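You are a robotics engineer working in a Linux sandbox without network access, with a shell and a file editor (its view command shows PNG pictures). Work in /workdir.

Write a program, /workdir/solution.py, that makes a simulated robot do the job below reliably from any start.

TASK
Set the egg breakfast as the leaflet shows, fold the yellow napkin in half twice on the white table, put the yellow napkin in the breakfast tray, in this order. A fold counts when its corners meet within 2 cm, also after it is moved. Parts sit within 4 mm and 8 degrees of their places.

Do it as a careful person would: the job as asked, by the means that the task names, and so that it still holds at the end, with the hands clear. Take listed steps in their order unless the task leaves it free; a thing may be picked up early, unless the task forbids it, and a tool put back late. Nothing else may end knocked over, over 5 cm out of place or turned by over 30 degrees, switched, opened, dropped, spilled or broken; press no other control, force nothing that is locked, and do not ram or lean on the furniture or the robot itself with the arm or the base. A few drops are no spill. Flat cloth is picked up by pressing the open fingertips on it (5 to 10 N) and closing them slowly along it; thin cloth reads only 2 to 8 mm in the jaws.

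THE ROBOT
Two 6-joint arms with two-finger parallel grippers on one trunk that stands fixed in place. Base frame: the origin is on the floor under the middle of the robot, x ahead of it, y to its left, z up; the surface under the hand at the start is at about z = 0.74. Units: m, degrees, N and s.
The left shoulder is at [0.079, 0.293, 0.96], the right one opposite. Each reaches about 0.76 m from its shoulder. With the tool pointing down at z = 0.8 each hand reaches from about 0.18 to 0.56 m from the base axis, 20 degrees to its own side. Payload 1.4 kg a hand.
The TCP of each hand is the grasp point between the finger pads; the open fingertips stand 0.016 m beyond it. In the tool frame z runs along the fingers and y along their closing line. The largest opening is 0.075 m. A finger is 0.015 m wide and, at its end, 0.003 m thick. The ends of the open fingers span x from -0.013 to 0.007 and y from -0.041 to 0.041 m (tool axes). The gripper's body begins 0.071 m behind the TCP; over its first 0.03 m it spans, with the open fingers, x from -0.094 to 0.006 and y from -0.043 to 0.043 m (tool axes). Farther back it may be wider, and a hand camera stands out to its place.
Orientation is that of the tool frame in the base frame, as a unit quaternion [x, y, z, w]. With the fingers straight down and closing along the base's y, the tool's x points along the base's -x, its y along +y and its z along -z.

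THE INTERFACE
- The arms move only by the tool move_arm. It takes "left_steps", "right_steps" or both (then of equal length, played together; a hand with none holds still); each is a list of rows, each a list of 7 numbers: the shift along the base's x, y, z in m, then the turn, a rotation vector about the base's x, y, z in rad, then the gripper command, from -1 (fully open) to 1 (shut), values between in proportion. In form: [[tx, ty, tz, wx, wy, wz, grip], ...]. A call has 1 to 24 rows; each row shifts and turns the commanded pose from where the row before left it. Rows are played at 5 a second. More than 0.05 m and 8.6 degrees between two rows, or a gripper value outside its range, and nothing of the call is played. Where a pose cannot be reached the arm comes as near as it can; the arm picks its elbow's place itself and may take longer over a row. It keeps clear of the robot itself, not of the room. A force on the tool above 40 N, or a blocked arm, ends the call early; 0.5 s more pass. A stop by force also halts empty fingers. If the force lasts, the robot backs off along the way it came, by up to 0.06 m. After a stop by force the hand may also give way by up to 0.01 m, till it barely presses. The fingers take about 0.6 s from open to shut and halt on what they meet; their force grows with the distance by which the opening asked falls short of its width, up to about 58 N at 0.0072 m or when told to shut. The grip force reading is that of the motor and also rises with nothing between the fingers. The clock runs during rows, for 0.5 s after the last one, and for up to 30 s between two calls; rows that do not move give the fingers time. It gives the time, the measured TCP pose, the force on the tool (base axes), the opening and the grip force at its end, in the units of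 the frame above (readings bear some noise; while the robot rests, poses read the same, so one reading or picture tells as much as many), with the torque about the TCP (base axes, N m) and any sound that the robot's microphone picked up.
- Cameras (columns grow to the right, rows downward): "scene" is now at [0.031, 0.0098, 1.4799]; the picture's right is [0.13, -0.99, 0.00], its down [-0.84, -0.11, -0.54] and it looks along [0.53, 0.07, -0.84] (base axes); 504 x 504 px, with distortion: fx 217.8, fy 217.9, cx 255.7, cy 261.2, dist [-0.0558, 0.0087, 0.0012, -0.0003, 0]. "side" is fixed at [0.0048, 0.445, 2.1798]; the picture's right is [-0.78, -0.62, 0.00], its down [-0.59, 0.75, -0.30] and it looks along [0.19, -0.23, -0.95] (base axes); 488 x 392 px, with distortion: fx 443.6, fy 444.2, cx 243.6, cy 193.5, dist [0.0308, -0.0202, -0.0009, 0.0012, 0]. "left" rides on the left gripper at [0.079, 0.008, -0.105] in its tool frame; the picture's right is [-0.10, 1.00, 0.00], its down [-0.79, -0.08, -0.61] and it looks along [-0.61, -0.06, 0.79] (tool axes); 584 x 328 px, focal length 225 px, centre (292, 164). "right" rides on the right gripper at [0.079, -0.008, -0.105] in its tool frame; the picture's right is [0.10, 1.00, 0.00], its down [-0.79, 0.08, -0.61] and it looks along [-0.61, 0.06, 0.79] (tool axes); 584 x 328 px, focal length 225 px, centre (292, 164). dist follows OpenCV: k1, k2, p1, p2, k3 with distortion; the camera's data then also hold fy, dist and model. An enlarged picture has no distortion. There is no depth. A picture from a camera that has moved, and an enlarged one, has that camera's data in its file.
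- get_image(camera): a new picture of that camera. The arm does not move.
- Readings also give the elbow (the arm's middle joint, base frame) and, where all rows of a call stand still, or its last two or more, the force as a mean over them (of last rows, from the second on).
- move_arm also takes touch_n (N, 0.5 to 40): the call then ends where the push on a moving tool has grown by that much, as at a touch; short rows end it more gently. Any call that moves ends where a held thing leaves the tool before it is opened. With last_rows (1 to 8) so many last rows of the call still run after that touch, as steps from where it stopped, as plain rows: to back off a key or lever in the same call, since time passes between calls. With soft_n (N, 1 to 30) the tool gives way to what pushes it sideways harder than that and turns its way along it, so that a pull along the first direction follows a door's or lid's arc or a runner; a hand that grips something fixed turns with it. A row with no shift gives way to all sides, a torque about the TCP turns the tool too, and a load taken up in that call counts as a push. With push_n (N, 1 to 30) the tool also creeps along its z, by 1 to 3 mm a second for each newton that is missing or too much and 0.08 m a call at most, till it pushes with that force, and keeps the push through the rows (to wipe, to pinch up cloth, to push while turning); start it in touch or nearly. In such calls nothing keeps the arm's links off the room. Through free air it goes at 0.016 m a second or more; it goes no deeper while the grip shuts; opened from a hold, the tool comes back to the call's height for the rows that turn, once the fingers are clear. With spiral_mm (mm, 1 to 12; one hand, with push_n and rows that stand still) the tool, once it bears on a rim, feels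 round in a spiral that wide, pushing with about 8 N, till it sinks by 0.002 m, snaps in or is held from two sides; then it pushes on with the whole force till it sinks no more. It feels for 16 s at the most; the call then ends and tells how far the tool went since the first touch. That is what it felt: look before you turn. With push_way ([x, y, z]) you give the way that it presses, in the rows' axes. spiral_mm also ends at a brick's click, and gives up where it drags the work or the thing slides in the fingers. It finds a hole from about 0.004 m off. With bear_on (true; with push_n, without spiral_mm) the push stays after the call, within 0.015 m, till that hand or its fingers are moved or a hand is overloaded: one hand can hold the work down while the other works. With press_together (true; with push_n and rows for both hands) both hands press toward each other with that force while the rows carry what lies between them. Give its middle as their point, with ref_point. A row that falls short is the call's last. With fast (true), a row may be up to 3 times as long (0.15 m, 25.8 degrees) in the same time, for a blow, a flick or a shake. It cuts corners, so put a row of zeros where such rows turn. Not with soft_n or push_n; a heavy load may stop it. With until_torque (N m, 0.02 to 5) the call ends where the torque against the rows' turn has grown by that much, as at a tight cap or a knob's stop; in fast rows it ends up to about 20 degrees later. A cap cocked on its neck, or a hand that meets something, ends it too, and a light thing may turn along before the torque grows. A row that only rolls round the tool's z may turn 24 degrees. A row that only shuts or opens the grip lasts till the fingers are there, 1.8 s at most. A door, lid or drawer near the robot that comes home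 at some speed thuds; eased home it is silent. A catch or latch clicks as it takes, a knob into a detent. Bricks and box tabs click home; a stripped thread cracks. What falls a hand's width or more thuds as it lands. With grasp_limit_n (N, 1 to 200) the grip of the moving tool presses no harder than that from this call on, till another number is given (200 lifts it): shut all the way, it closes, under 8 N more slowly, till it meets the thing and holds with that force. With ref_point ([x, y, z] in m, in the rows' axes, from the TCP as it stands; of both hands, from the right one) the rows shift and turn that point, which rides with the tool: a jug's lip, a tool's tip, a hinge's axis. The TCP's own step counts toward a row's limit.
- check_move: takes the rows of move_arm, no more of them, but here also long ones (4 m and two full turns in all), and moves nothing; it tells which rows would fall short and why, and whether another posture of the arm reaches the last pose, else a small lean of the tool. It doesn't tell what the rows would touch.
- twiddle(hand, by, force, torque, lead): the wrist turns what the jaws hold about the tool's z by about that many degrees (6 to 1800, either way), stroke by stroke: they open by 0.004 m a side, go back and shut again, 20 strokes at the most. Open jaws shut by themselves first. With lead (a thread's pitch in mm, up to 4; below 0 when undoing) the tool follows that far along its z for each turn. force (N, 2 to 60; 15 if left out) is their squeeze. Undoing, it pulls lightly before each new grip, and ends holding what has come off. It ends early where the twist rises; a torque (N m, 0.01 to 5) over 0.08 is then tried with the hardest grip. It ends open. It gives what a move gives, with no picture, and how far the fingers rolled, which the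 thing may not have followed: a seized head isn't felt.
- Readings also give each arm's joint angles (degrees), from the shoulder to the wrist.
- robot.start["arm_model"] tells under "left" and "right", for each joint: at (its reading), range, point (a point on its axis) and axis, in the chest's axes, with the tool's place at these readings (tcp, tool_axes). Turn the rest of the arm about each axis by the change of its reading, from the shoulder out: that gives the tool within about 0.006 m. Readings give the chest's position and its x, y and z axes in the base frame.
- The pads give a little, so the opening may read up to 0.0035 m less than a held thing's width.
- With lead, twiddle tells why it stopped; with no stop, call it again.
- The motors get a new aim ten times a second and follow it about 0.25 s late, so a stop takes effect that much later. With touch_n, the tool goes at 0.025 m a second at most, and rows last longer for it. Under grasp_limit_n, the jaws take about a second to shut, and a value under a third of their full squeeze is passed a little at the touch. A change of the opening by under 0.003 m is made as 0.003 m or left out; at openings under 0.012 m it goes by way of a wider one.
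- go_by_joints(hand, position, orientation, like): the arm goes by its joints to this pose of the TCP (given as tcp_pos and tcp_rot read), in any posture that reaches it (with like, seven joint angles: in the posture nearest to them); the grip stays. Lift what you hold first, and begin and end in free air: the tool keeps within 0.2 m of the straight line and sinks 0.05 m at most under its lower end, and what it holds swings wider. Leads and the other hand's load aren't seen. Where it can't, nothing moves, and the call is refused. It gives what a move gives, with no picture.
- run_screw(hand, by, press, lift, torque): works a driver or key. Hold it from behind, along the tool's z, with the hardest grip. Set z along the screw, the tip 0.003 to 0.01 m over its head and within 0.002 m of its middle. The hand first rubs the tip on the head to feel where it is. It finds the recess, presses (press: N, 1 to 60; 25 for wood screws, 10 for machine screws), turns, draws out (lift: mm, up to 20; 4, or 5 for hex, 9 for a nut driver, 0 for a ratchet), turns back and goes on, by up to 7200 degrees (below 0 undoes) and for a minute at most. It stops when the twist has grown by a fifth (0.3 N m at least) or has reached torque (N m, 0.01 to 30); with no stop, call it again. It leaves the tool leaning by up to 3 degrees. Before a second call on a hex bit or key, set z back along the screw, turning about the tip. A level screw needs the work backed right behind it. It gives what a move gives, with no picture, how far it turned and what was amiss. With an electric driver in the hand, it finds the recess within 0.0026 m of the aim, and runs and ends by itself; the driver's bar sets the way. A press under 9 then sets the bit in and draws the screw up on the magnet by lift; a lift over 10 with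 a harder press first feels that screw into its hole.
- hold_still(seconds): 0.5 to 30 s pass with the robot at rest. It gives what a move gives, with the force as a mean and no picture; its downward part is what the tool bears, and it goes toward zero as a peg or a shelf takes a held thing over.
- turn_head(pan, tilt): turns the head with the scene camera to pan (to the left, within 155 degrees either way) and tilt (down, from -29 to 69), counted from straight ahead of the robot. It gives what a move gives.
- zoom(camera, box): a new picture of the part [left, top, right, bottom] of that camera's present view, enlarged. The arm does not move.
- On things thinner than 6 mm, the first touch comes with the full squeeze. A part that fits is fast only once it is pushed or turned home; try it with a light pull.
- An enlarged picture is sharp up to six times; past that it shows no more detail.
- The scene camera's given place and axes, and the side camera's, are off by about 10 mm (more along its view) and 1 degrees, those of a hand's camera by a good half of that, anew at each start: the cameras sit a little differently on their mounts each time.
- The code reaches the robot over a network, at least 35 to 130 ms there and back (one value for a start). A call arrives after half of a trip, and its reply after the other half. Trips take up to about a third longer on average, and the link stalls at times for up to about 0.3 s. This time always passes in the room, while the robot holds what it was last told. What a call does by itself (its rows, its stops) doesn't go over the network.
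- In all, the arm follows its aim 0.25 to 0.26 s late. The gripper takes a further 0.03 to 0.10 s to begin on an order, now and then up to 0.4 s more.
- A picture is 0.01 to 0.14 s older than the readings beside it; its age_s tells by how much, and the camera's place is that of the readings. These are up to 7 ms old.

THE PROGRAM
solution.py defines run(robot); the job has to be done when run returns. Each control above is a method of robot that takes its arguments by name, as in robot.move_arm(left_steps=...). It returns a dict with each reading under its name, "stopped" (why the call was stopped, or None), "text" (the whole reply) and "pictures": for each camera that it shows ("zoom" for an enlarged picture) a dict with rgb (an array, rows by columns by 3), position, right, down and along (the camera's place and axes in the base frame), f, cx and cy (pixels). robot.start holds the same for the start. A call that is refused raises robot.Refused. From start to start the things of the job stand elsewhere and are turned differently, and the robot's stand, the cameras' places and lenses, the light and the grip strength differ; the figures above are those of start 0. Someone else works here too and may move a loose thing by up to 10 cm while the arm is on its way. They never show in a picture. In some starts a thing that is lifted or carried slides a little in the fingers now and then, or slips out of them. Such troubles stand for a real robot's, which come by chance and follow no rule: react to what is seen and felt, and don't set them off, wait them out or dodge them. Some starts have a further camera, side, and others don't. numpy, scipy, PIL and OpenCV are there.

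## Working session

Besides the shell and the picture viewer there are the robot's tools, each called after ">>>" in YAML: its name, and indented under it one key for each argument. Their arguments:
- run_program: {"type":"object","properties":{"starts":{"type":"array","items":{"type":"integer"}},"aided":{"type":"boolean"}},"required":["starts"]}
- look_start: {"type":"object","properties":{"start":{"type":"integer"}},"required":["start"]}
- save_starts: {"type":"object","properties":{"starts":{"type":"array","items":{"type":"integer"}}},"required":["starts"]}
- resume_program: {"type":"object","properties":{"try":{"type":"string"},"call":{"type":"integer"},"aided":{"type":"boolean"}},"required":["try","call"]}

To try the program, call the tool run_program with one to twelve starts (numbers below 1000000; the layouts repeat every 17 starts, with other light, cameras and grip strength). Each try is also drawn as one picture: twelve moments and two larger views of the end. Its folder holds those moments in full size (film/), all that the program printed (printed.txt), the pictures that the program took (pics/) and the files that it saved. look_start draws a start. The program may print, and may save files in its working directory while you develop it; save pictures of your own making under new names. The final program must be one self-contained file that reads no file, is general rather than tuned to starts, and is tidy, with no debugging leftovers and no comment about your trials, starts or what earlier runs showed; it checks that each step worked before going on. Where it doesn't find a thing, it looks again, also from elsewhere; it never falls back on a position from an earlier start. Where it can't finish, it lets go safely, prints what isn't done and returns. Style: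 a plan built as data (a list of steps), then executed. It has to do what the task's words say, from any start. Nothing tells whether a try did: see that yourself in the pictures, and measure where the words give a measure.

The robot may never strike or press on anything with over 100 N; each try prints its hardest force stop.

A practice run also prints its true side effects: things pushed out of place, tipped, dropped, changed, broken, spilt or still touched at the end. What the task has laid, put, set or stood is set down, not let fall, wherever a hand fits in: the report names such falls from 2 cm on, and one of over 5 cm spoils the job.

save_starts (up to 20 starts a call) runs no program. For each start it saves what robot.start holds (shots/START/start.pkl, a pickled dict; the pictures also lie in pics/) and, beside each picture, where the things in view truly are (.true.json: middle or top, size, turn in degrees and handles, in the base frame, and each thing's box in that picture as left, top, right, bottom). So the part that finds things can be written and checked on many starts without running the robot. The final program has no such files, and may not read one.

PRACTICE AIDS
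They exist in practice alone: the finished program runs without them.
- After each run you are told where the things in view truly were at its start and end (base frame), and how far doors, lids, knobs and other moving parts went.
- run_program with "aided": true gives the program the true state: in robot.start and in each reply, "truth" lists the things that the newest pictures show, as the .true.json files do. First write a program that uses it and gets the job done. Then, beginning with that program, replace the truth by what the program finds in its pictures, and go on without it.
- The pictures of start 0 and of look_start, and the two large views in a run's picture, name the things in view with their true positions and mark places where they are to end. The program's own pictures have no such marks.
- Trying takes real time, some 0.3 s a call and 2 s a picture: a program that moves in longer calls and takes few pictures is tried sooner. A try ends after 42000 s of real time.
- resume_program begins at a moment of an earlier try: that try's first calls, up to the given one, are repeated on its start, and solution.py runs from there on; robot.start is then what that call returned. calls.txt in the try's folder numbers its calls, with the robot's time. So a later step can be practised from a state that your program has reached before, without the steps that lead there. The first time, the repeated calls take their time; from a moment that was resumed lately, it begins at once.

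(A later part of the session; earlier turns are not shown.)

>>> run_program:
  starts: [68,69,70,72,76,77,78,79,81,82,83,84]
  aided: true

```text
start 68: the program ran to its end; ended at 457 s after 269 calls; force stops 0; side effects: none; picture: runs/025_start68/film.png
truly, at the start (base frame, m): breakfast tray middle [0.46, -0.02, 0.751], turned -96.0 degrees; egg cup middle [0.412, -0.222, 0.765], turned -91.0 degrees; brown boiled egg middle [0.511, -0.377, 0.768], turned -163.0 degrees; egg cup middle [0.43, -0.41, 0.761], turned 118.0 degrees; white boiled egg middle [0.487, -0.223, 0.776], turned -91.0 degrees; salt shaker middle [0.562, -0.225, 0.772], turned -91.0 degrees; pepper shaker middle [0.561, -0.292, 0.772], turned -91.0 degrees; wooden egg spoon middle [0.331, -0.255, 0.756], turned -91.0 degrees; yellow napkin middle [0.44, 0.292, 0.742], its own corners [[0.619, 0.116, 0.74], [0.619, 0.469, 0.74], [0.259, 0.466, 0.74], [0.259, 0.116, 0.74]], 100% lying open; white table top [0.596, -0.19, 0.74], turned 90.0 degrees; breakfast tray top [0.403, -0.014, 0.746], turned -96.0 degrees; egg cup tray middle [0.436, -0.257, 0.748], turned -91.0 degrees
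truly, at the end (base frame, m): breakfast tray middle [0.453, -0.023, 0.751], turned -97.0 degrees; egg cup middle [0.577, -0.122, 0.767], turned -76.0 degrees; brown boiled egg middle [0.511, -0.377, 0.768], turned -163.0 degrees; egg cup middle [0.596, 0.044, 0.767], turned 164.0 degrees; white boiled egg middle [0.576, -0.122, 0.801], turned -81.0 degrees; salt shaker middle [0.59, -0.012, 0.774], turned -67.0 degrees; pepper shaker middle [0.593, -0.052, 0.769], turned -64.0 degrees; wooden egg spoon middle [0.531, -0.034, 0.76], turned -96.0 degrees; yellow napkin middle [0.439, 0.29, 0.741], its own corners [[0.615, 0.108, 0.74], [0.62, 0.468, 0.74], [0.26, 0.468, 0.74], [0.258, 0.115, 0.74]], 100% lying open; white table top [0.596, -0.19, 0.74], turned 90.0 degrees; breakfast tray top [0.396, -0.016, 0.746], turned -97.0 degrees

start 69: the program ran to its end; ended at 339 s after 176 calls; force stops 0; side effects: none; picture: runs/025_start69/film.png
truly, at the start (base frame, m): breakfast tray middle [0.444, -0.028, 0.751], turned -95.0 degrees; egg cup middle [0.431, -0.229, 0.765], turned -87.0 degrees; brown boiled egg middle [0.509, -0.293, 0.776], turned -87.0 degrees; egg cup middle [0.434, -0.297, 0.765], turned -87.0 degrees; white boiled egg middle [0.424, -0.413, 0.768], turned 34.0 degrees; salt shaker middle [0.58, -0.22, 0.772], turned -87.0 degrees; pepper shaker middle [0.584, -0.288, 0.772], turned -87.0 degrees; wooden egg spoon middle [0.353, -0.268, 0.756], turned -87.0 degrees; yellow napkin middle [0.444, 0.319, 0.742], its own corners [[0.623, 0.143, 0.74], [0.624, 0.496, 0.74], [0.264, 0.493, 0.74], [0.263, 0.144, 0.74]], 100% lying open; white table top [0.596, -0.19, 0.74], turned 90.0 degrees; breakfast tray top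 [0.387, -0.024, 0.746], turned -95.0 degrees; egg cup tray middle [0.457, -0.261, 0.748], turned -87.0 degrees
truly, at the end (base frame, m): breakfast tray middle [0.439, -0.031, 0.751], turned -95.0 degrees; egg cup middle [0.58, 0.04, 0.767], turned -58.0 degrees; brown boiled egg middle [0.58, 0.041, 0.801], turned -45.0 degrees; egg cup middle [0.566, -0.126, 0.767], turned -68.0 degrees; white boiled egg middle [0.566, -0.126, 0.801], turned 79.0 degrees; salt shaker middle [0.575, -0.017, 0.774], turned -59.0 degrees; pepper shaker middle [0.57, -0.07, 0.774], turned -44.0 degrees; wooden egg spoon middle [0.34, 0.029, 0.749], turned -125.0 degrees; yellow napkin middle [0.444, 0.319, 0.742], its own corners [[0.623, 0.143, 0.74], [0.624, 0.496, 0.74], [0.264, 0.493, 0.74], [0.263, 0.144, 0.74]], 100% lying open; white table top [0.596, -0.19, 0.74], turned 90.0 degrees; breakfast tray top [0.382, -0.025, 0.746], turned -95.0 degrees

start 70: the program ran to its end; ended at 451 s after 306 calls; force stops 0; side effects: none; picture: runs/025_start70/film.png
truly, at the start (base frame, m): breakfast tray middle [0.522, -0.155, 0.751], turned -84.0 degrees; egg cup middle [0.528, -0.554, 0.761], turned 168.0 degrees; brown boiled egg middle [0.538, -0.445, 0.776], turned -94.0 degrees; egg cup middle [0.465, -0.41, 0.765], turned 130.0 degrees; white boiled egg middle [0.542, -0.377, 0.776], turned -94.0 degrees; salt shaker middle [0.617, -0.382, 0.772], turned -94.0 degrees; pepper shaker middle [0.613, -0.45, 0.772], turned -94.0 degrees; wooden egg spoon middle [0.385, -0.401, 0.756], turned -94.0 degrees; yellow napkin middle [0.515, 0.129, 0.742], its own corners [[0.693, -0.049, 0.74], [0.696, 0.305, 0.74], [0.336, 0.304, 0.74], [0.333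, -0.045, 0.74]], 100% lying open; white table top [0.646, -0.34, 0.74], turned 90.0 degrees; breakfast tray top [0.465, -0.162, 0.746], turned -84.0 degrees; egg cup tray middle [0.49, -0.407, 0.748], turned -94.0 degrees
truly, at the end (base frame, m): breakfast tray middle [0.51, -0.159, 0.751], turned -83.0 degrees; egg cup middle [0.634, -0.06, 0.767], turned -145.0 degrees; brown boiled egg middle [0.634, -0.06, 0.8], turned -54.0 degrees; egg cup middle [0.653, -0.227, 0.767], turned 152.0 degrees; white boiled egg middle [0.653, -0.227, 0.801], turned -68.0 degrees; salt shaker middle [0.64, -0.117, 0.774], turned -55.0 degrees; pepper shaker middle [0.645, -0.171, 0.774], turned -84.0 degrees; wooden egg spoon middle [0.59, -0.153, 0.761], turned -84.0 degrees; yellow napkin middle [0.515, 0.129, 0.741], its own corners [[0.692, -0.05, 0.74], [0.696, 0.305, 0.74], [0.336, 0.305, 0.74], [0.332, -0.045, 0.74]], 100% lying open; white table top [0.646, -0.34, 0.74], turned 90.0 degrees; breakfast tray top [0.453, -0.166, 0.746], turned -83.0 degrees; leaflet middle [0.84, -0.128, 0.873], turned -85.0 degrees; egg cup tray middle [0.49, -0.407, 0.748], turned -94.0 degrees

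start 72: the program ran to its end; ended at 509 s after 214 calls; force stops 0; side effects: none; picture: runs/025_start72/film.png
truly, at the start (base frame, m): breakfast tray middle [0.393, -0.063, 0.751], turned -92.0 degrees; egg cup middle [0.384, -0.296, 0.765], turned 29.0 degrees; brown boiled egg middle [0.45, -0.438, 0.768], turned 110.0 degrees; egg cup middle [0.37, -0.423, 0.761], turned -35.0 degrees; white boiled egg middle [0.461, -0.27, 0.776], turned -89.0 degrees; salt shaker middle [0.536, -0.268, 0.772], turned -89.0 degrees; pepper shaker middle [0.537, -0.336, 0.772], turned -89.0 degrees; wooden egg spoon middle [0.306, -0.308, 0.756], turned -89.0 degrees; yellow napkin middle [0.409, 0.259, 0.742], its own corners [[0.607, 0.104, 0.74], [0.567, 0.456, 0.74], [0.21, 0.412, 0.74], [0.249, 0.064, 0.74]], 100% lying open; white table top [0.546, -0.24, 0.74], turned 90.0 degrees; breakfast tray top [0.336, -0.061, 0.746], turned -92.0 degrees; egg cup tray middle [0.411, -0.305, 0.748], turned -89.0 degrees
truly, at the end (base frame, m): breakfast tray middle [0.397, -0.059, 0.751], turned -92.0 degrees; egg cup middle [0.393, -0.274, 0.765], turned -4.0 degrees; brown boiled egg middle [0.45, -0.438, 0.768], turned 110.0 degrees; egg cup middle [0.529, -0.147, 0.767], turned 11.0 degrees; white boiled egg middle [0.527, -0.147, 0.801], turned -89.0 degrees; salt shaker middle [0.521, -0.037, 0.768], turned -87.0 degrees; pepper shaker middle [0.53, -0.09, 0.774], turned -41.0 degrees; wooden egg spoon middle [0.306, -0.309, 0.756], turned -89.0 degrees; yellow napkin middle [0.409, 0.259, 0.742], its own corners [[0.607, 0.104, 0.74], [0.567, 0.456, 0.74], [0.21, 0.412, 0.74], [0.249, 0.066, 0.74]], 100% lying open; white table top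 [0.546, -0.24, 0.74], turned 90.0 degrees; breakfast tray top [0.34, -0.057, 0.746], turned -92.0 degrees; egg cup tray middle [0.411, -0.307, 0.748], turned -89.0 degrees; leaflet middle [0.76, -0.092, 0.873], turned -96.0 degrees

start 76: the program ran to its end; ended at 545 s after 300 calls; force stops 0; side effects: none; picture: runs/025_start76/film.png
truly, at the start (base frame, m): breakfast tray middle [0.491, -0.028, 0.751], turned -94.0 degrees; egg cup middle [0.415, -0.246, 0.765], turned -81.0 degrees; brown boiled egg middle [0.512, -0.378, 0.763], turned 29.0 degrees; egg cup middle [0.426, -0.313, 0.765], turned -81.0 degrees; white boiled egg middle [0.49, -0.235, 0.776], turned -81.0 degrees; salt shaker middle [0.564, -0.223, 0.772], turned -81.0 degrees; pepper shaker middle [0.574, -0.291, 0.772], turned -81.0 degrees; wooden egg spoon middle [0.342, -0.292, 0.756], turned -81.0 degrees; yellow napkin middle [0.48, 0.325, 0.742], its own corners [[0.667, 0.157, 0.74], [0.652, 0.51, 0.74], [0.292, 0.491, 0.74], [0.307, 0.142, 0.74]], 100% lying open; white table top [0.596, -0.19, 0.74], turned 90.0 degrees; breakfast tray top [0.434, -0.025, 0.746], turned -94.0 degrees; egg cup tray middle [0.445, -0.276, 0.748], turned -81.0 degrees
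truly, at the end (base frame, m): breakfast tray middle [0.485, -0.03, 0.751], turned -94.0 degrees; egg cup middle [0.613, -0.124, 0.767], turned -67.0 degrees; brown boiled egg middle [0.371, -0.087, 0.767], turned 26.0 degrees; egg cup middle [0.519, 0.022, 0.767], turned -3.0 degrees; white boiled egg middle [0.399, -0.048, 0.769], turned -53.0 degrees; salt shaker middle [0.621, -0.014, 0.774], turned -62.0 degrees; pepper shaker middle [0.616, -0.067, 0.774], turned -18.0 degrees; wooden egg spoon middle [0.342, -0.291, 0.756], turned -81.0 degrees; yellow napkin middle [0.48, 0.325, 0.742], its own corners [[0.667, 0.157, 0.74], [0.652, 0.51, 0.74], [0.292, 0.491, 0.74], [0.307, 0.142, 0.74]], 100% lying open; white table top [0.596, -0.19, 0.74], turned 90.0 degrees; breakfast tray top [0.428, -0.026, 0.746], turned -94.0 degrees; egg cup tray middle [0.445, -0.274, 0.748], turned -81.0 degrees; leaflet middle [0.807, -0.002, 0.873], turned -88.0 degrees

start 77: the program ran to its end; ended at 514 s after 310 calls; force stops 0; side effects: none; picture: runs/025_start77/film.png
truly, at the start (base frame, m): breakfast tray middle [0.526, -0.123, 0.751], turned -92.0 degrees; egg cup middle [0.513, -0.317, 0.765], turned -172.0 degrees; brown boiled egg middle [0.451, -0.481, 0.768], turned -64.0 degrees; egg cup middle [0.496, -0.393, 0.765], turned -89.0 degrees; white boiled egg middle [0.549, -0.484, 0.768], turned -4.0 degrees; salt shaker middle [0.645, -0.323, 0.772], turned -89.0 degrees; pepper shaker middle [0.646, -0.391, 0.772], turned -89.0 degrees; wooden egg spoon middle [0.416, -0.36, 0.756], turned -89.0 degrees; yellow napkin middle [0.529, 0.217, 0.742], its own corners [[0.695, 0.029, 0.74], [0.72, 0.382, 0.74], [0.361, 0.403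, 0.74], [0.336, 0.055, 0.74]], 100% lying open; white table top [0.646, -0.29, 0.74], turned 90.0 degrees; breakfast tray top [0.469, -0.121, 0.746], turned -92.0 degrees; egg cup tray middle [0.521, -0.359, 0.748], turned -89.0 degrees
truly, at the end (base frame, m): breakfast tray middle [0.501, -0.13, 0.751], turned -93.0 degrees; egg cup middle [0.631, -0.221, 0.767], turned -154.0 degrees; brown boiled egg middle [0.362, -0.187, 0.767], turned -86.0 degrees; egg cup middle [0.638, -0.052, 0.767], turned -55.0 degrees; white boiled egg middle [0.549, -0.484, 0.768], turned -4.0 degrees; salt shaker middle [0.404, -0.172, 0.774], turned -74.0 degrees; pepper shaker middle [0.633, -0.163, 0.774], turned -27.0 degrees; wooden egg spoon middle [0.416, -0.36, 0.756], turned -89.0 degrees; yellow napkin middle [0.529, 0.217, 0.742], its own corners [[0.695, 0.029, 0.74], [0.72, 0.382, 0.74], [0.361, 0.403, 0.74], [0.336, 0.055, 0.74]], 100% lying open; white table top [0.646, -0.29, 0.74], turned 90.0 degrees; breakfast tray top [0.444, -0.128, 0.746], turned -93.0 degrees; egg cup tray middle [0.521, -0.359, 0.748], turned -89.0 degrees

start 78: the program ran to its end; ended at 478 s after 304 calls; force stops 0; side effects: none; picture: runs/025_start78/film.png
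truly, at the start (base frame, m): breakfast tray middle [0.525, -0.217, 0.751], turned -93.0 degrees; egg cup middle [0.482, -0.416, 0.765], turned -89.0 degrees; brown boiled egg middle [0.56, -0.587, 0.768], turned 35.0 degrees; egg cup middle [0.452, -0.602, 0.761], turned 121.0 degrees; white boiled egg middle [0.512, -0.475, 0.772], turned -4.0 degrees; salt shaker middle [0.632, -0.412, 0.772], turned -89.0 degrees; pepper shaker middle [0.634, -0.48, 0.772], turned -89.0 degrees; wooden egg spoon middle [0.403, -0.453, 0.756], turned -89.0 degrees; yellow napkin middle [0.523, 0.123, 0.742], its own corners [[0.702, -0.053, 0.74], [0.703, 0.3, 0.74], [0.343, 0.298, 0.74], [0.341, -0.052, 0.74]], 100% lying open; white table top [0.646, -0.39, 0.74], turned 90.0 degrees; breakfast tray top [0.467, -0.214, 0.746], turned -93.0 degrees; egg cup tray middle [0.508, -0.45, 0.748], turned -89.0 degrees
truly, at the end (base frame, m): breakfast tray middle [0.521, -0.218, 0.751], turned -93.0 degrees; egg cup middle [0.65, -0.308, 0.767], turned -72.0 degrees; brown boiled egg middle [0.41, -0.263, 0.767], turned 148.0 degrees; egg cup middle [0.659, -0.141, 0.767], turned 166.0 degrees; white boiled egg middle [0.648, -0.308, 0.801], turned 18.0 degrees; salt shaker middle [0.655, -0.198, 0.774], turned -40.0 degrees; pepper shaker middle [0.652, -0.251, 0.774], turned -20.0 degrees; wooden egg spoon middle [0.403, -0.453, 0.756], turned -89.0 degrees; yellow napkin middle [0.523, 0.123, 0.742], its own corners [[0.702, -0.053, 0.74], [0.703, 0.3, 0.74], [0.343, 0.298, 0.74], [0.341, -0.052, 0.74]], 100% lying open; white table top [0.646, -0.39, 0.74], turned 90.0 degrees; breakfast tray top [0.463, -0.215, 0.746], turned -93.0 degrees; leaflet middle [0.853, -0.271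, 0.873], turned -85.0 degrees; egg cup tray middle [0.508, -0.45, 0.748], turned -89.0 degrees

start 79: the program ran to its end; ended at 502 s after 241 calls; force stops 0; side effects: none; picture: runs/025_start79/film.png
truly, at the start (base frame, m): breakfast tray middle [0.406, -0.057, 0.751], turned -89.0 degrees; egg cup middle [0.394, -0.274, 0.765], turned 153.0 degrees; brown boiled egg middle [0.356, -0.457, 0.768], turned 4.0 degrees; egg cup middle [0.39, -0.349, 0.765], turned -87.0 degrees; white boiled egg middle [0.428, -0.464, 0.768], turned 31.0 degrees; salt shaker middle [0.536, -0.274, 0.772], turned -87.0 degrees; pepper shaker middle [0.54, -0.342, 0.772], turned -87.0 degrees; wooden egg spoon middle [0.308, -0.32, 0.756], turned -87.0 degrees; yellow napkin middle [0.393, 0.259, 0.742], its own corners [[0.582, 0.094, 0.74], [0.562, 0.447, 0.74], [0.202, 0.422, 0.74], [0.223, 0.074, 0.74]], 100% lying open; white table top [0.546, -0.24, 0.74], turned 90.0 degrees; breakfast tray top [0.349, -0.058, 0.746], turned -89.0 degrees; egg cup tray middle [0.413, -0.314, 0.748], turned -87.0 degrees
truly, at the end (base frame, m): breakfast tray middle [0.408, -0.056, 0.751], turned -89.0 degrees; egg cup middle [0.31, -0.023, 0.767], turned -159.0 degrees; brown boiled egg middle [0.356, -0.457, 0.768], turned 4.0 degrees; egg cup middle [0.543, -0.138, 0.767], turned -53.0 degrees; white boiled egg middle [0.428, -0.464, 0.768], turned 31.0 degrees; salt shaker middle [0.543, -0.02, 0.768], turned -48.0 degrees; pepper shaker middle [0.564, -0.054, 0.78], turned -35.0 degrees; wooden egg spoon middle [0.308, -0.318, 0.756], turned -87.0 degrees; yellow napkin middle [0.393, 0.259, 0.742], its own corners [[0.582, 0.094, 0.74],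 [0.562, 0.447, 0.74], [0.202, 0.422, 0.74], [0.223, 0.074, 0.74]], 100% lying open; white table top [0.546, -0.24, 0.74], turned 90.0 degrees; breakfast tray top [0.351, -0.057, 0.746], turned -89.0 degrees; leaflet middle [0.78, -0.013, 0.873], turned -89.0 degrees; egg cup tray middle [0.413, -0.312, 0.748], turned -88.0 degrees

start 81: the program ran to its end; ended at 502 s after 287 calls; force stops 0; side effects: none; picture: runs/025_start81/film.png
truly, at the start (base frame, m): breakfast tray middle [0.41, -0.108, 0.751], turned 92.0 degrees; egg cup middle [0.356, -0.319, 0.765], turned -115.0 degrees; brown boiled egg middle [0.384, -0.514, 0.768], turned 157.0 degrees; egg cup middle [0.456, -0.465, 0.761], turned 6.0 degrees; white boiled egg middle [0.454, -0.322, 0.776], turned -92.0 degrees; salt shaker middle [0.529, -0.324, 0.772], turned -92.0 degrees; pepper shaker middle [0.527, -0.392, 0.772], turned -92.0 degrees; wooden egg spoon middle [0.298, -0.351, 0.756], turned -92.0 degrees; yellow napkin middle [0.421, 0.199, 0.742], its own corners [[0.6, 0.023, 0.74], [0.601, 0.376, 0.74], [0.24, 0.373, 0.74], [0.24, 0.024, 0.74]], 100% lying open; white table top [0.546, -0.29, 0.74], turned 90.0 degrees; breakfast tray top [0.467, -0.106, 0.746], turned 92.0 degrees; egg cup tray middle [0.403, -0.354, 0.748], turned -92.0 degrees
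truly, at the end (base frame, m): breakfast tray middle [0.399, -0.113, 0.751], turned 93.0 degrees; egg cup middle [0.436, -0.092, 0.767], turned -90.0 degrees; brown boiled egg middle [0.384, -0.514, 0.768], turned 157.0 degrees; egg cup middle [0.261, -0.036, 0.767], turned -153.0 degrees; white boiled egg middle [0.454, -0.322, 0.776], turned -92.0 degrees; salt shaker middle [0.412, -0.16, 0.774], turned -69.0 degrees; pepper shaker middle [0.527, -0.392, 0.772], turned -92.0 degrees; wooden egg spoon middle [0.298, -0.351, 0.756], turned -92.0 degrees; yellow napkin middle [0.421, 0.199, 0.742], its own corners [[0.6, 0.023, 0.74], [0.601, 0.376, 0.74], [0.24, 0.373, 0.74], [0.24, 0.024, 0.74]], 100% lying open; white table top [0.546, -0.29, 0.74], turned 90.0 degrees; breakfast tray top [0.457, -0.11, 0.746], turned 93.0 degrees; egg cup tray middle [0.403, -0.354, 0.748], turned -92.0 degrees; leaflet middle [0.738, -0.011, 0.873], turned -99.0 degrees

start 82: the program ran to its end; ended at 522 s after 279 calls; force stops 0; side effects: none; picture: runs/025_start82/film.png
truly, at the start (base frame, m): breakfast tray middle [0.477, -0.071, 0.751], turned 92.0 degrees; egg cup middle [0.405, -0.352, 0.765], turned 90.0 degrees; brown boiled egg middle [0.398, -0.307, 0.765], turned 53.0 degrees; egg cup middle [0.5, -0.441, 0.761], turned 12.0 degrees; white boiled egg middle [0.428, -0.456, 0.768], turned -26.0 degrees; salt shaker middle [0.583, -0.276, 0.772], turned -90.0 degrees; pepper shaker middle [0.583, -0.344, 0.772], turned -90.0 degrees; wooden egg spoon middle [0.353, -0.311, 0.756], turned -90.0 degrees; yellow napkin middle [0.471, 0.249, 0.742], its own corners [[0.65, 0.073, 0.74], [0.651, 0.426, 0.74], [0.29, 0.423, 0.74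], [0.29, 0.074, 0.74]], 100% lying open; white table top [0.596, -0.24, 0.74], turned 90.0 degrees; breakfast tray top [0.535, -0.069, 0.746], turned 92.0 degrees; egg cup tray middle [0.458, -0.31, 0.748], turned -90.0 degrees
truly, at the end (base frame, m): breakfast tray middle [0.472, -0.074, 0.751], turned 92.0 degrees; egg cup middle [0.335, 0.005, 0.767], turned -178.0 degrees; brown boiled egg middle [0.398, -0.307, 0.765], turned 53.0 degrees; egg cup middle [0.342, -0.163, 0.767], turned 53.0 degrees; white boiled egg middle [0.335, 0.005, 0.801], turned 40.0 degrees; salt shaker middle [0.339, -0.107, 0.774], turned -41.0 degrees; pepper shaker middle [0.336, -0.053, 0.774], turned -35.0 degrees; wooden egg spoon middle [0.394, -0.08, 0.759], turned 93.0 degrees; yellow napkin middle [0.471, 0.249, 0.742], its own corners [[0.65, 0.073, 0.74], [0.651, 0.426, 0.74], [0.29, 0.423, 0.74], [0.29, 0.074, 0.74]], 100% lying open; white table top [0.596, -0.24, 0.74], turned 90.0 degrees; breakfast tray top [0.53, -0.072, 0.746], turned 92.0 degrees

start 83: the program ran to its end; ended at 515 s after 299 calls; force stops 0; side effects: none; picture: runs/025_start83/film.png
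truly, at the start (base frame, m): breakfast tray middle [0.404, -0.137, 0.751], turned -93.0 degrees; egg cup middle [0.366, -0.323, 0.765], turned -89.0 degrees; brown boiled egg middle [0.453, -0.458, 0.768], turned -81.0 degrees; egg cup middle [0.364, -0.451, 0.761], turned -74.0 degrees; white boiled egg middle [0.441, -0.322, 0.776], turned -89.0 degrees; salt shaker middle [0.516, -0.32, 0.772], turned -89.0 degrees; pepper shaker middle [0.517, -0.388, 0.772], turned -89.0 degrees; wooden egg spoon middle [0.286, -0.358, 0.756], turned -89.0 degrees; yellow napkin middle [0.408, 0.222, 0.742], its own corners [[0.581, 0.04, 0.74], [0.593, 0.393, 0.74], [0.234, 0.402, 0.74], [0.221, 0.053, 0.74]], 100% lying open; white table top [0.546, -0.29, 0.74], turned 90.0 degrees; breakfast tray top [0.347, -0.134, 0.746], turned -93.0 degrees; egg cup tray middle [0.391, -0.356, 0.748], turned -89.0 degrees
truly, at the end (base frame, m): breakfast tray middle [0.38, -0.144, 0.751], turned -94.0 degrees; egg cup middle [0.508, -0.236, 0.767], turned -68.0 degrees; brown boiled egg middle [0.305, -0.188, 0.767], turned -102.0 degrees; egg cup middle [0.52, -0.069, 0.767], turned -21.0 degrees; white boiled egg middle [0.441, -0.321, 0.776], turned -89.0 degrees; salt shaker middle [0.381, -0.094, 0.774], turned -66.0 degrees; pepper shaker middle [0.511, -0.179, 0.774], turned -36.0 degrees; wooden egg spoon middle [0.286, -0.358, 0.756], turned -89.0 degrees; yellow napkin middle [0.408, 0.222, 0.742], its own corners [[0.581, 0.04, 0.74], [0.593, 0.393, 0.74], [0.234, 0.402, 0.74], [0.221, 0.053, 0.74]], 100% lying open; white table top [0.546, -0.29, 0.74], turned 90.0 degrees; breakfast tray top [0.322, -0.14, 0.746], turned -94.0 degrees; egg cup tray middle [0.391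, -0.356, 0.748], turned -89.0 degrees

start 84: the program ran to its end; ended at 501 s after 292 calls; force stops 0; side effects: none; picture: runs/025_start84/film.png
truly, at the start (base frame, m): breakfast tray middle [0.495, -0.242, 0.751], turned -92.0 degrees; egg cup middle [0.439, -0.506, 0.765], turned 89.0 degrees; brown boiled egg middle [0.508, -0.494, 0.776], turned -90.0 degrees; egg cup middle [0.478, -0.614, 0.761], turned 131.0 degrees; white boiled egg middle [0.508, -0.426, 0.776], turned -90.0 degrees; salt shaker middle [0.583, -0.426, 0.772], turned -90.0 degrees; pepper shaker middle [0.583, -0.494, 0.772], turned -90.0 degrees; wooden egg spoon middle [0.353, -0.461, 0.756], turned -90.0 degrees; yellow napkin middle [0.473, 0.112, 0.742], its own corners [[0.623, -0.089, 0.74], [0.678, 0.26, 0.74], [0.321, 0.312, 0.74], [0.267, -0.033, 0.74]], 100% lying open; white table top [0.596, -0.39, 0.74], turned 90.0 degrees; breakfast tray top [0.437, -0.24, 0.746], turned -92.0 degrees; egg cup tray middle [0.458, -0.46, 0.748], turned -90.0 degrees
truly, at the end (base frame, m): breakfast tray middle [0.484, -0.242, 0.751], turned -93.0 degrees; egg cup middle [0.613, -0.332, 0.767], turned 123.0 degrees; brown boiled egg middle [0.508, -0.15, 0.77], turned -47.0 degrees; egg cup middle [0.623, -0.165, 0.767], turned 177.0 degrees; white boiled egg middle [0.613, -0.332, 0.8], turned -79.0 degrees; salt shaker middle [0.618, -0.222, 0.774], turned -43.0 degrees; pepper shaker middle [0.616, -0.276, 0.774], turned -27.0 degrees; wooden egg spoon middle [0.467, -0.291, 0.749], turned -3.0 degrees; yellow napkin middle [0.473, 0.112, 0.742], its own corners [[0.623, -0.089, 0.74], [0.678, 0.26, 0.74], [0.321, 0.312, 0.74], [0.267, -0.033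, 0.74]], 100% lying open; white table top [0.596, -0.39, 0.74], turned 90.0 degrees; breakfast tray top [0.427, -0.239, 0.746], turned -93.0 degrees; egg cup tray middle [0.458, -0.461, 0.748], turned -90.0 degrees
```

```bash
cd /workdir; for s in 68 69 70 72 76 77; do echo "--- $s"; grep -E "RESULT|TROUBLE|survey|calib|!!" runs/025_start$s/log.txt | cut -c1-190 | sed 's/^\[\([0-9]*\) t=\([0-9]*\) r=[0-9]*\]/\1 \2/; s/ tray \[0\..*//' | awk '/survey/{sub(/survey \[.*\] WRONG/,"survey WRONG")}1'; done
```

```text
--- 68
7 7 survey [(0.93, 9, 0, ''), (0.91, 6, 0, ''), (0.76, 6, 0, ''), (0.74, 8, 0, ''), (0.96, 11, 0, ''), (0.93, 7, 0, ''), (0.92, 12, 0, '')]  
14 37 calib 3 tray [ -9.   -0.7   0.    0.    0.  -16.6]
17 43 survey [(0.93, 14, 0, ''), (0.91, 10, 0, ''), (0.76, 10, 0, ''), (0.74, 13, 0, ''), (0.95, 16, 0, ''), (0.93, 10, 0, ''), (0.92, 13, 0, '')]  
41 97 RESULT egg cup True [1.5, 0.3, 0.2] 0 -99
65 133 RESULT egg cup True [-0.6, -0.6, 0.2] 0 21
85 164 RESULT salt shaker True [-0.5, -0.2, 0.7] 0 30
151 244 RESULT pepper shaker False [1.0, -0.4, 4.7] 23 49
171 274 RESULT pepper shaker False [-15.3, 8.7, -4.3] 74 33
175 282 TROUBLE pick the brown boiled egg is not where it was seen
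175 282 RESULT brown boiled egg False [428.3, -33.1, -33.1] 0 -66
179 288 survey WRONG [('brown boiled egg', None)
186 314 TROUBLE pick the brown boiled egg is not where it should be
186 314 RESULT brown boiled egg False [428.3, -33.1, -33.1] 0 -66
190 319 survey WRONG [('brown boiled egg', None)
197 347 TROUBLE pick the brown boiled egg is not where it should be
197 347 RESULT brown boiled egg False [428.3, -33.1, -33.1] 0 -66
215 373 RESULT white boiled egg True [-0.7, 0.3, -0.0] 3 16
229 393 TROUBLE place the tray is not where it was
233 405 RESULT wooden egg spoon False [-0.4, -137.2, -8.5] 0 -1
237 411 survey WRONG [('brown boiled egg', None),
265 450 RESULT wooden egg spoon True [0.9, -0.0, 1.5] 0 1
269 457 survey WRONG [('brown boiled egg', None
--- 69
7 8 survey [(0.92, 14, 0, ''), (0.92, 14, 0, ''), (0.72, 15, 0, ''), (0.69, 16, 0, ''), (0.9, 15, 0, ''), (0.66, 15, 0, ''), (0.94, 19, 0, '')]  
14 36 calib 3 tray [-3.8 -7.9  0.   0.   0.  -0.9]
17 42 survey [(0.93, 9, 0, ''), (0.91, 9, 0, ''), (0.72, 9, 0, ''), (0.7, 10, 0, ''), (0.9, 9, 0, ''), (0.68, 9, 0, ''), (0.93, 15, 0, '')]  
39 90 RESULT egg cup True [0.1, -0.6, 0.2] 0 37
61 123 RESULT egg cup True [-1.3, -0.1, 0.2] 0 27
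79 152 RESULT salt shaker True [0.3, -0.6, 0.7] 0 36
105 191 RESULT pepper shaker True [0.4, 0.1, 0.7] 0 51
128 222 RESULT brown boiled egg True [-0.0, 0.4, -0.0] 7 50
151 252 RESULT white boiled egg True [-0.4, 1.0, -0.0] 1 174
164 272 TROUBLE place the tray is not where it was
168 283 RESULT wooden egg spoon False [-51.6, -182.7, -9.5] 0 -30
172 290 survey [(0.71, 12, 0, 'S'), (0.88, 15, 0, 'S'), (0.75, 12, 0, 'S'), (0.87, 13, 0, 'S'), (0.52, 12, 0, 'S'), (0.48, 15, 0, 'S'), (0.87, 11, 0, '')]  
172 290 TROUBLE pick there is no way to grip the wooden egg spoon
172 290 RESULT wooden egg spoon False [-51.6, -182.7, -9.5] 0 -30
174 290 survey [(0.71, 12, 0, 'S'), (0.88, 15, 0, 'S'), (0.75, 13, 0, 'S'), (0.87, 14, 0, 'S'), (0.52, 13, 0, 'S'), (0.48, 15, 0, 'S'), (0.82, 11, 0, '')]  
174 290 TROUBLE pick there is no way to grip the wooden egg spoon
174 290 RESULT wooden egg spoon False [-51.6, -182.7, -9.5] 0 -30
176 290 survey [(0.71, 12, 0, 'S'), (0.88, 16, 0, 'S'), (0.75, 13, 0, 'S'), (0.87, 14, 0, 'S'), (0.52, 13, 0, 'S'), (0.48, 16, 0, 'S'), (0.82, 12, 0, '')]  
--- 70
7 7 survey [(0.92, 12, 0, ''), (0.92, 13, 0, ''), (0.76, 15, 0, ''), (0.68, 13, 0, ''), (0.9, 15, 0, ''), (0.95, 16, 0, ''), (0.92, 19, 0, '')]  
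13 38 calib 3 tray [ 5.2 -2.9  0.   0.   0.   7.4]
16 43 survey [(0.93, 4, 0, ''), (0.92, 8, 0, ''), (0.74, 7, 0, ''), (0.68, 6, 0, ''), (0.89, 8, 0, ''), (0.95, 10, 0, ''), (0.93, 18, 0, '')]  
38 97 RESULT egg cup True [0.6, -0.6, 0.2] 0 -61
59 132 RESULT egg cup True [-0.1, -0.0, 0.2] 0 -125
83 167 RESULT salt shaker True [0.2, 0.5, 0.7] 0 28
144 240 TROUBLE place the pepper shaker does not go into its place
148 252 RESULT pepper shaker False [-73.9, -146.2, 0.7] 0 25
152 259 survey WRONG [('pepper shaker', None)]
197 331 RESULT pepper shaker True [1.4, -1.3, 0.7] 0 -1
224 367 RESULT brown boiled egg True [0.8, 1.3, -1.0] 4 29
247 397 RESULT white boiled egg True [0.9, -0.2, -0.0] 1 15
306 451 TROUBLE place the wooden egg spoon has not stayed where it was put
306 451 RESULT wooden egg spoon False [3.3, 1.3, 2.5] 90 -1
--- 72
7 7 survey [(0.91, 4, 0, ''), (0.9, 5, 0, ''), (0.72, 4, 0, ''), (0.73, 4, 0, ''), (0.95, 6, 0, ''), (0.91, 5, 0, ''), (0.93, 11, 0, '')]  
14 41 calib 3 tray [ 5.8 -2.   0.   0.   0.   3.9]
17 47 survey [(0.92, 4, 0, ''), (0.89, 7, 0, ''), (0.73, 7, 0, ''), (0.73, 5, 0, ''), (0.95, 4, 0, ''), (0.92, 9, 0, ''), (0.92, 16, 0, '')]  
28 85 TROUBLE place the tray is not where it was
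32 97 RESULT egg cup False [48.3, -144.1, 0.2] 0 114
35 103 survey WRONG [('egg cup', 24)]
42 130 TROUBLE pick the egg cup is not where it should be
42 130 RESULT egg cup False [48.3, -144.1, 0.2] 0 114
46 136 survey WRONG [('egg cup', 24)]
50 159 TROUBLE pick the egg cup is not where it was seen
50 159 RESULT egg cup False [48.3, -144.1, 0.2] 0 114
54 170 TROUBLE pick the egg cup is not where it was seen
54 170 RESULT egg cup False [124.9, -126.5, -1.8] 84 88
58 176 survey WRONG [('egg cup', 24)]
84 230 !! move_arm stopped in row 4 (right hand): the held thing left the tool; the commanded pose is now the measured one
102 248 TROUBLE place the egg cup has not stayed where it was put
102 248 RESULT egg cup False [-0.6, 0.2, 4.2] 14 105
106 254 survey WRONG [('wooden egg spoon', 21)]
109 278 TROUBLE pick the egg cup is not where it was seen
109 278 RESULT egg cup False [-0.6, 0.2, 4.2] 14 105
137 317 TROUBLE place the salt shaker has not stayed where it was put
137 317 RESULT salt shaker False [1.7, -11.6, -5.3] 79 5
142 327 survey WRONG [('egg cup', None), ('sal
142 327 TROUBLE pick there is no way to grip the salt shaker
142 327 RESULT salt shaker False [1.7, -11.6, -5.3] 79 5
144 327 survey WRONG [('egg cup', None), ('salt
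144 327 TROUBLE pick there is no way to grip the salt shaker
144 327 RESULT salt shaker False [1.7, -11.6, -5.3] 79 5
168 409 RESULT pepper shaker True [-0.7, 0.2, 0.7] 0 51
172 416 TROUBLE pick the brown boiled egg is not where it was seen
172 416 RESULT brown boiled egg False [460.9, -67.6, -33.1] 0 -158
176 421 survey WRONG [('egg cup', None), ('salt
179 442 TROUBLE pick there is no way to grip the brown boiled egg
179 442 RESULT brown boiled egg False [460.9, -67.6, -33.1] 0 -158
183 453 survey WRONG [('egg cup', None), ('salt
186 471 TROUBLE pick there is no way to grip the brown boiled egg
186 471 RESULT brown boiled egg False [460.9, -67.6, -33.1] 0 -158
214 509 RESULT white boiled egg False [-0.6, -0.8, -0.0] 22 3
--- 76
7 7 survey [(0.92, 8, 0, ''), (0.9, 8, 0, ''), (0.73, 8, 0, ''), (0.72, 6, 0, ''), (0.88, 3, 89, ''), (0.9, 10, 0, ''), (0.92, 16, 0, '')]  
14 35 calib 3 tray [-6.  -0.2  0.   0.   0.   0.6]
17 41 survey [(0.92, 6, 0, ''), (0.89, 8, 0, ''), (0.72, 7, 0, ''), (0.72, 8, 0, ''), (0.8, 12, 88, ''), (0.89, 7, 0, ''), (0.92, 12, 0, '')]  
30 79 TROUBLE place the tray is not where it was
35 92 RESULT egg cup False [33.6, -244.6, 0.2] 0 63
39 99 survey [(0.9, 7, 0, ''), (0.52, 13, 86, ''), (0.72, 7, 0, ''), (0.73, 8, 0, ''), (0.9, 11, 89, ''), (0.91, 7, 0, ''), (0.92, 12, 0, '')]  
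52 133 TROUBLE place the tray is not where it was
57 149 RESULT egg cup False [28.1, -238.0, 0.2] 0 60
61 156 survey WRONG [('egg cup', 33)]
72 191 TROUBLE place the tray is not where it was
76 203 RESULT egg cup False [32.2, -138.4, 0.2] 0 48
104 239 RESULT egg cup True [-0.1, -0.6, 0.2] 0 29
112 251 TROUBLE pick the salt shaker is not where it should be
112 251 RESULT salt shaker False [215.3, -45.4, -1.3] 0 13
116 257 survey WRONG [('egg cup', None)]
147 315 RESULT salt shaker True [0.6, 0.7, 0.7] 0 32
169 349 RESULT pepper shaker True [0.8, -0.5, 0.7] 0 76
182 382 TROUBLE place the brown boiled egg does not show in the fingers
186 391 RESULT brown boiled egg False [130.2, -235.8, -34.1] 90 174
190 397 survey WRONG [('egg cup', None)]
214 447 RESULT brown boiled egg False [132.1, -233.7, -34.1] 102 143
232 477 RESULT brown boiled egg False [134.3, -236.5, -34.1] 102 142
295 532 TROUBLE place the tray is not where it was
300 545 RESULT white boiled egg False [-60.0, -218.3, -32.1] 76 41
--- 77
7 7 survey WRONG [('white boiled egg', 103), ('wo
13 37 calib 3 tray [ 4.2 -2.5  0.   0.   0.   4.2]
16 42 survey WRONG [('white boiled egg', 97)]
40 94 RESULT egg cup True [-0.7, -1.7, 0.2] 0 38
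60 126 RESULT egg cup True [0.4, 0.2, 0.2] 0 -61
101 177 TROUBLE place the salt shaker does not go into its place
105 188 RESULT salt shaker False [-28.1, -130.7, 0.7] 0 26
109 195 survey WRONG [('salt shaker', 273), ('white
151 266 TROUBLE place the salt shaker does not go into its place
156 279 RESULT salt shaker False [-26.6, -232.7, 0.7] 0 30
160 285 survey WRONG [('salt shaker', 313), ('w
206 360 TROUBLE place the salt shaker does not go into its place
211 373 RESULT salt shaker False [73.4, -230.2, 0.7] 0 19
243 419 RESULT pepper shaker True [-1.0, -0.3, 0.7] 0 66
247 426 TROUBLE pick the brown boiled egg is not where it was seen
247 426 RESULT brown boiled egg False [437.1, -165.4, -33.1] 0 29
251 431 survey WRONG [('salt shaker', 239), ('bro
306 503 TROUBLE place the brown boiled egg does not go into its place
308 510 !! move_arm stopped in row 14 (right hand): the held thing left the tool; the commanded pose is now the measured one
308 510 TROUBLE give_up a move was stopped: stopped in row 14 (right hand): the held thing left the tool; the commanded pose is now the measured one
310 514 RESULT brown boiled egg False [148.2, -269.6, -34.1] 102 7
```

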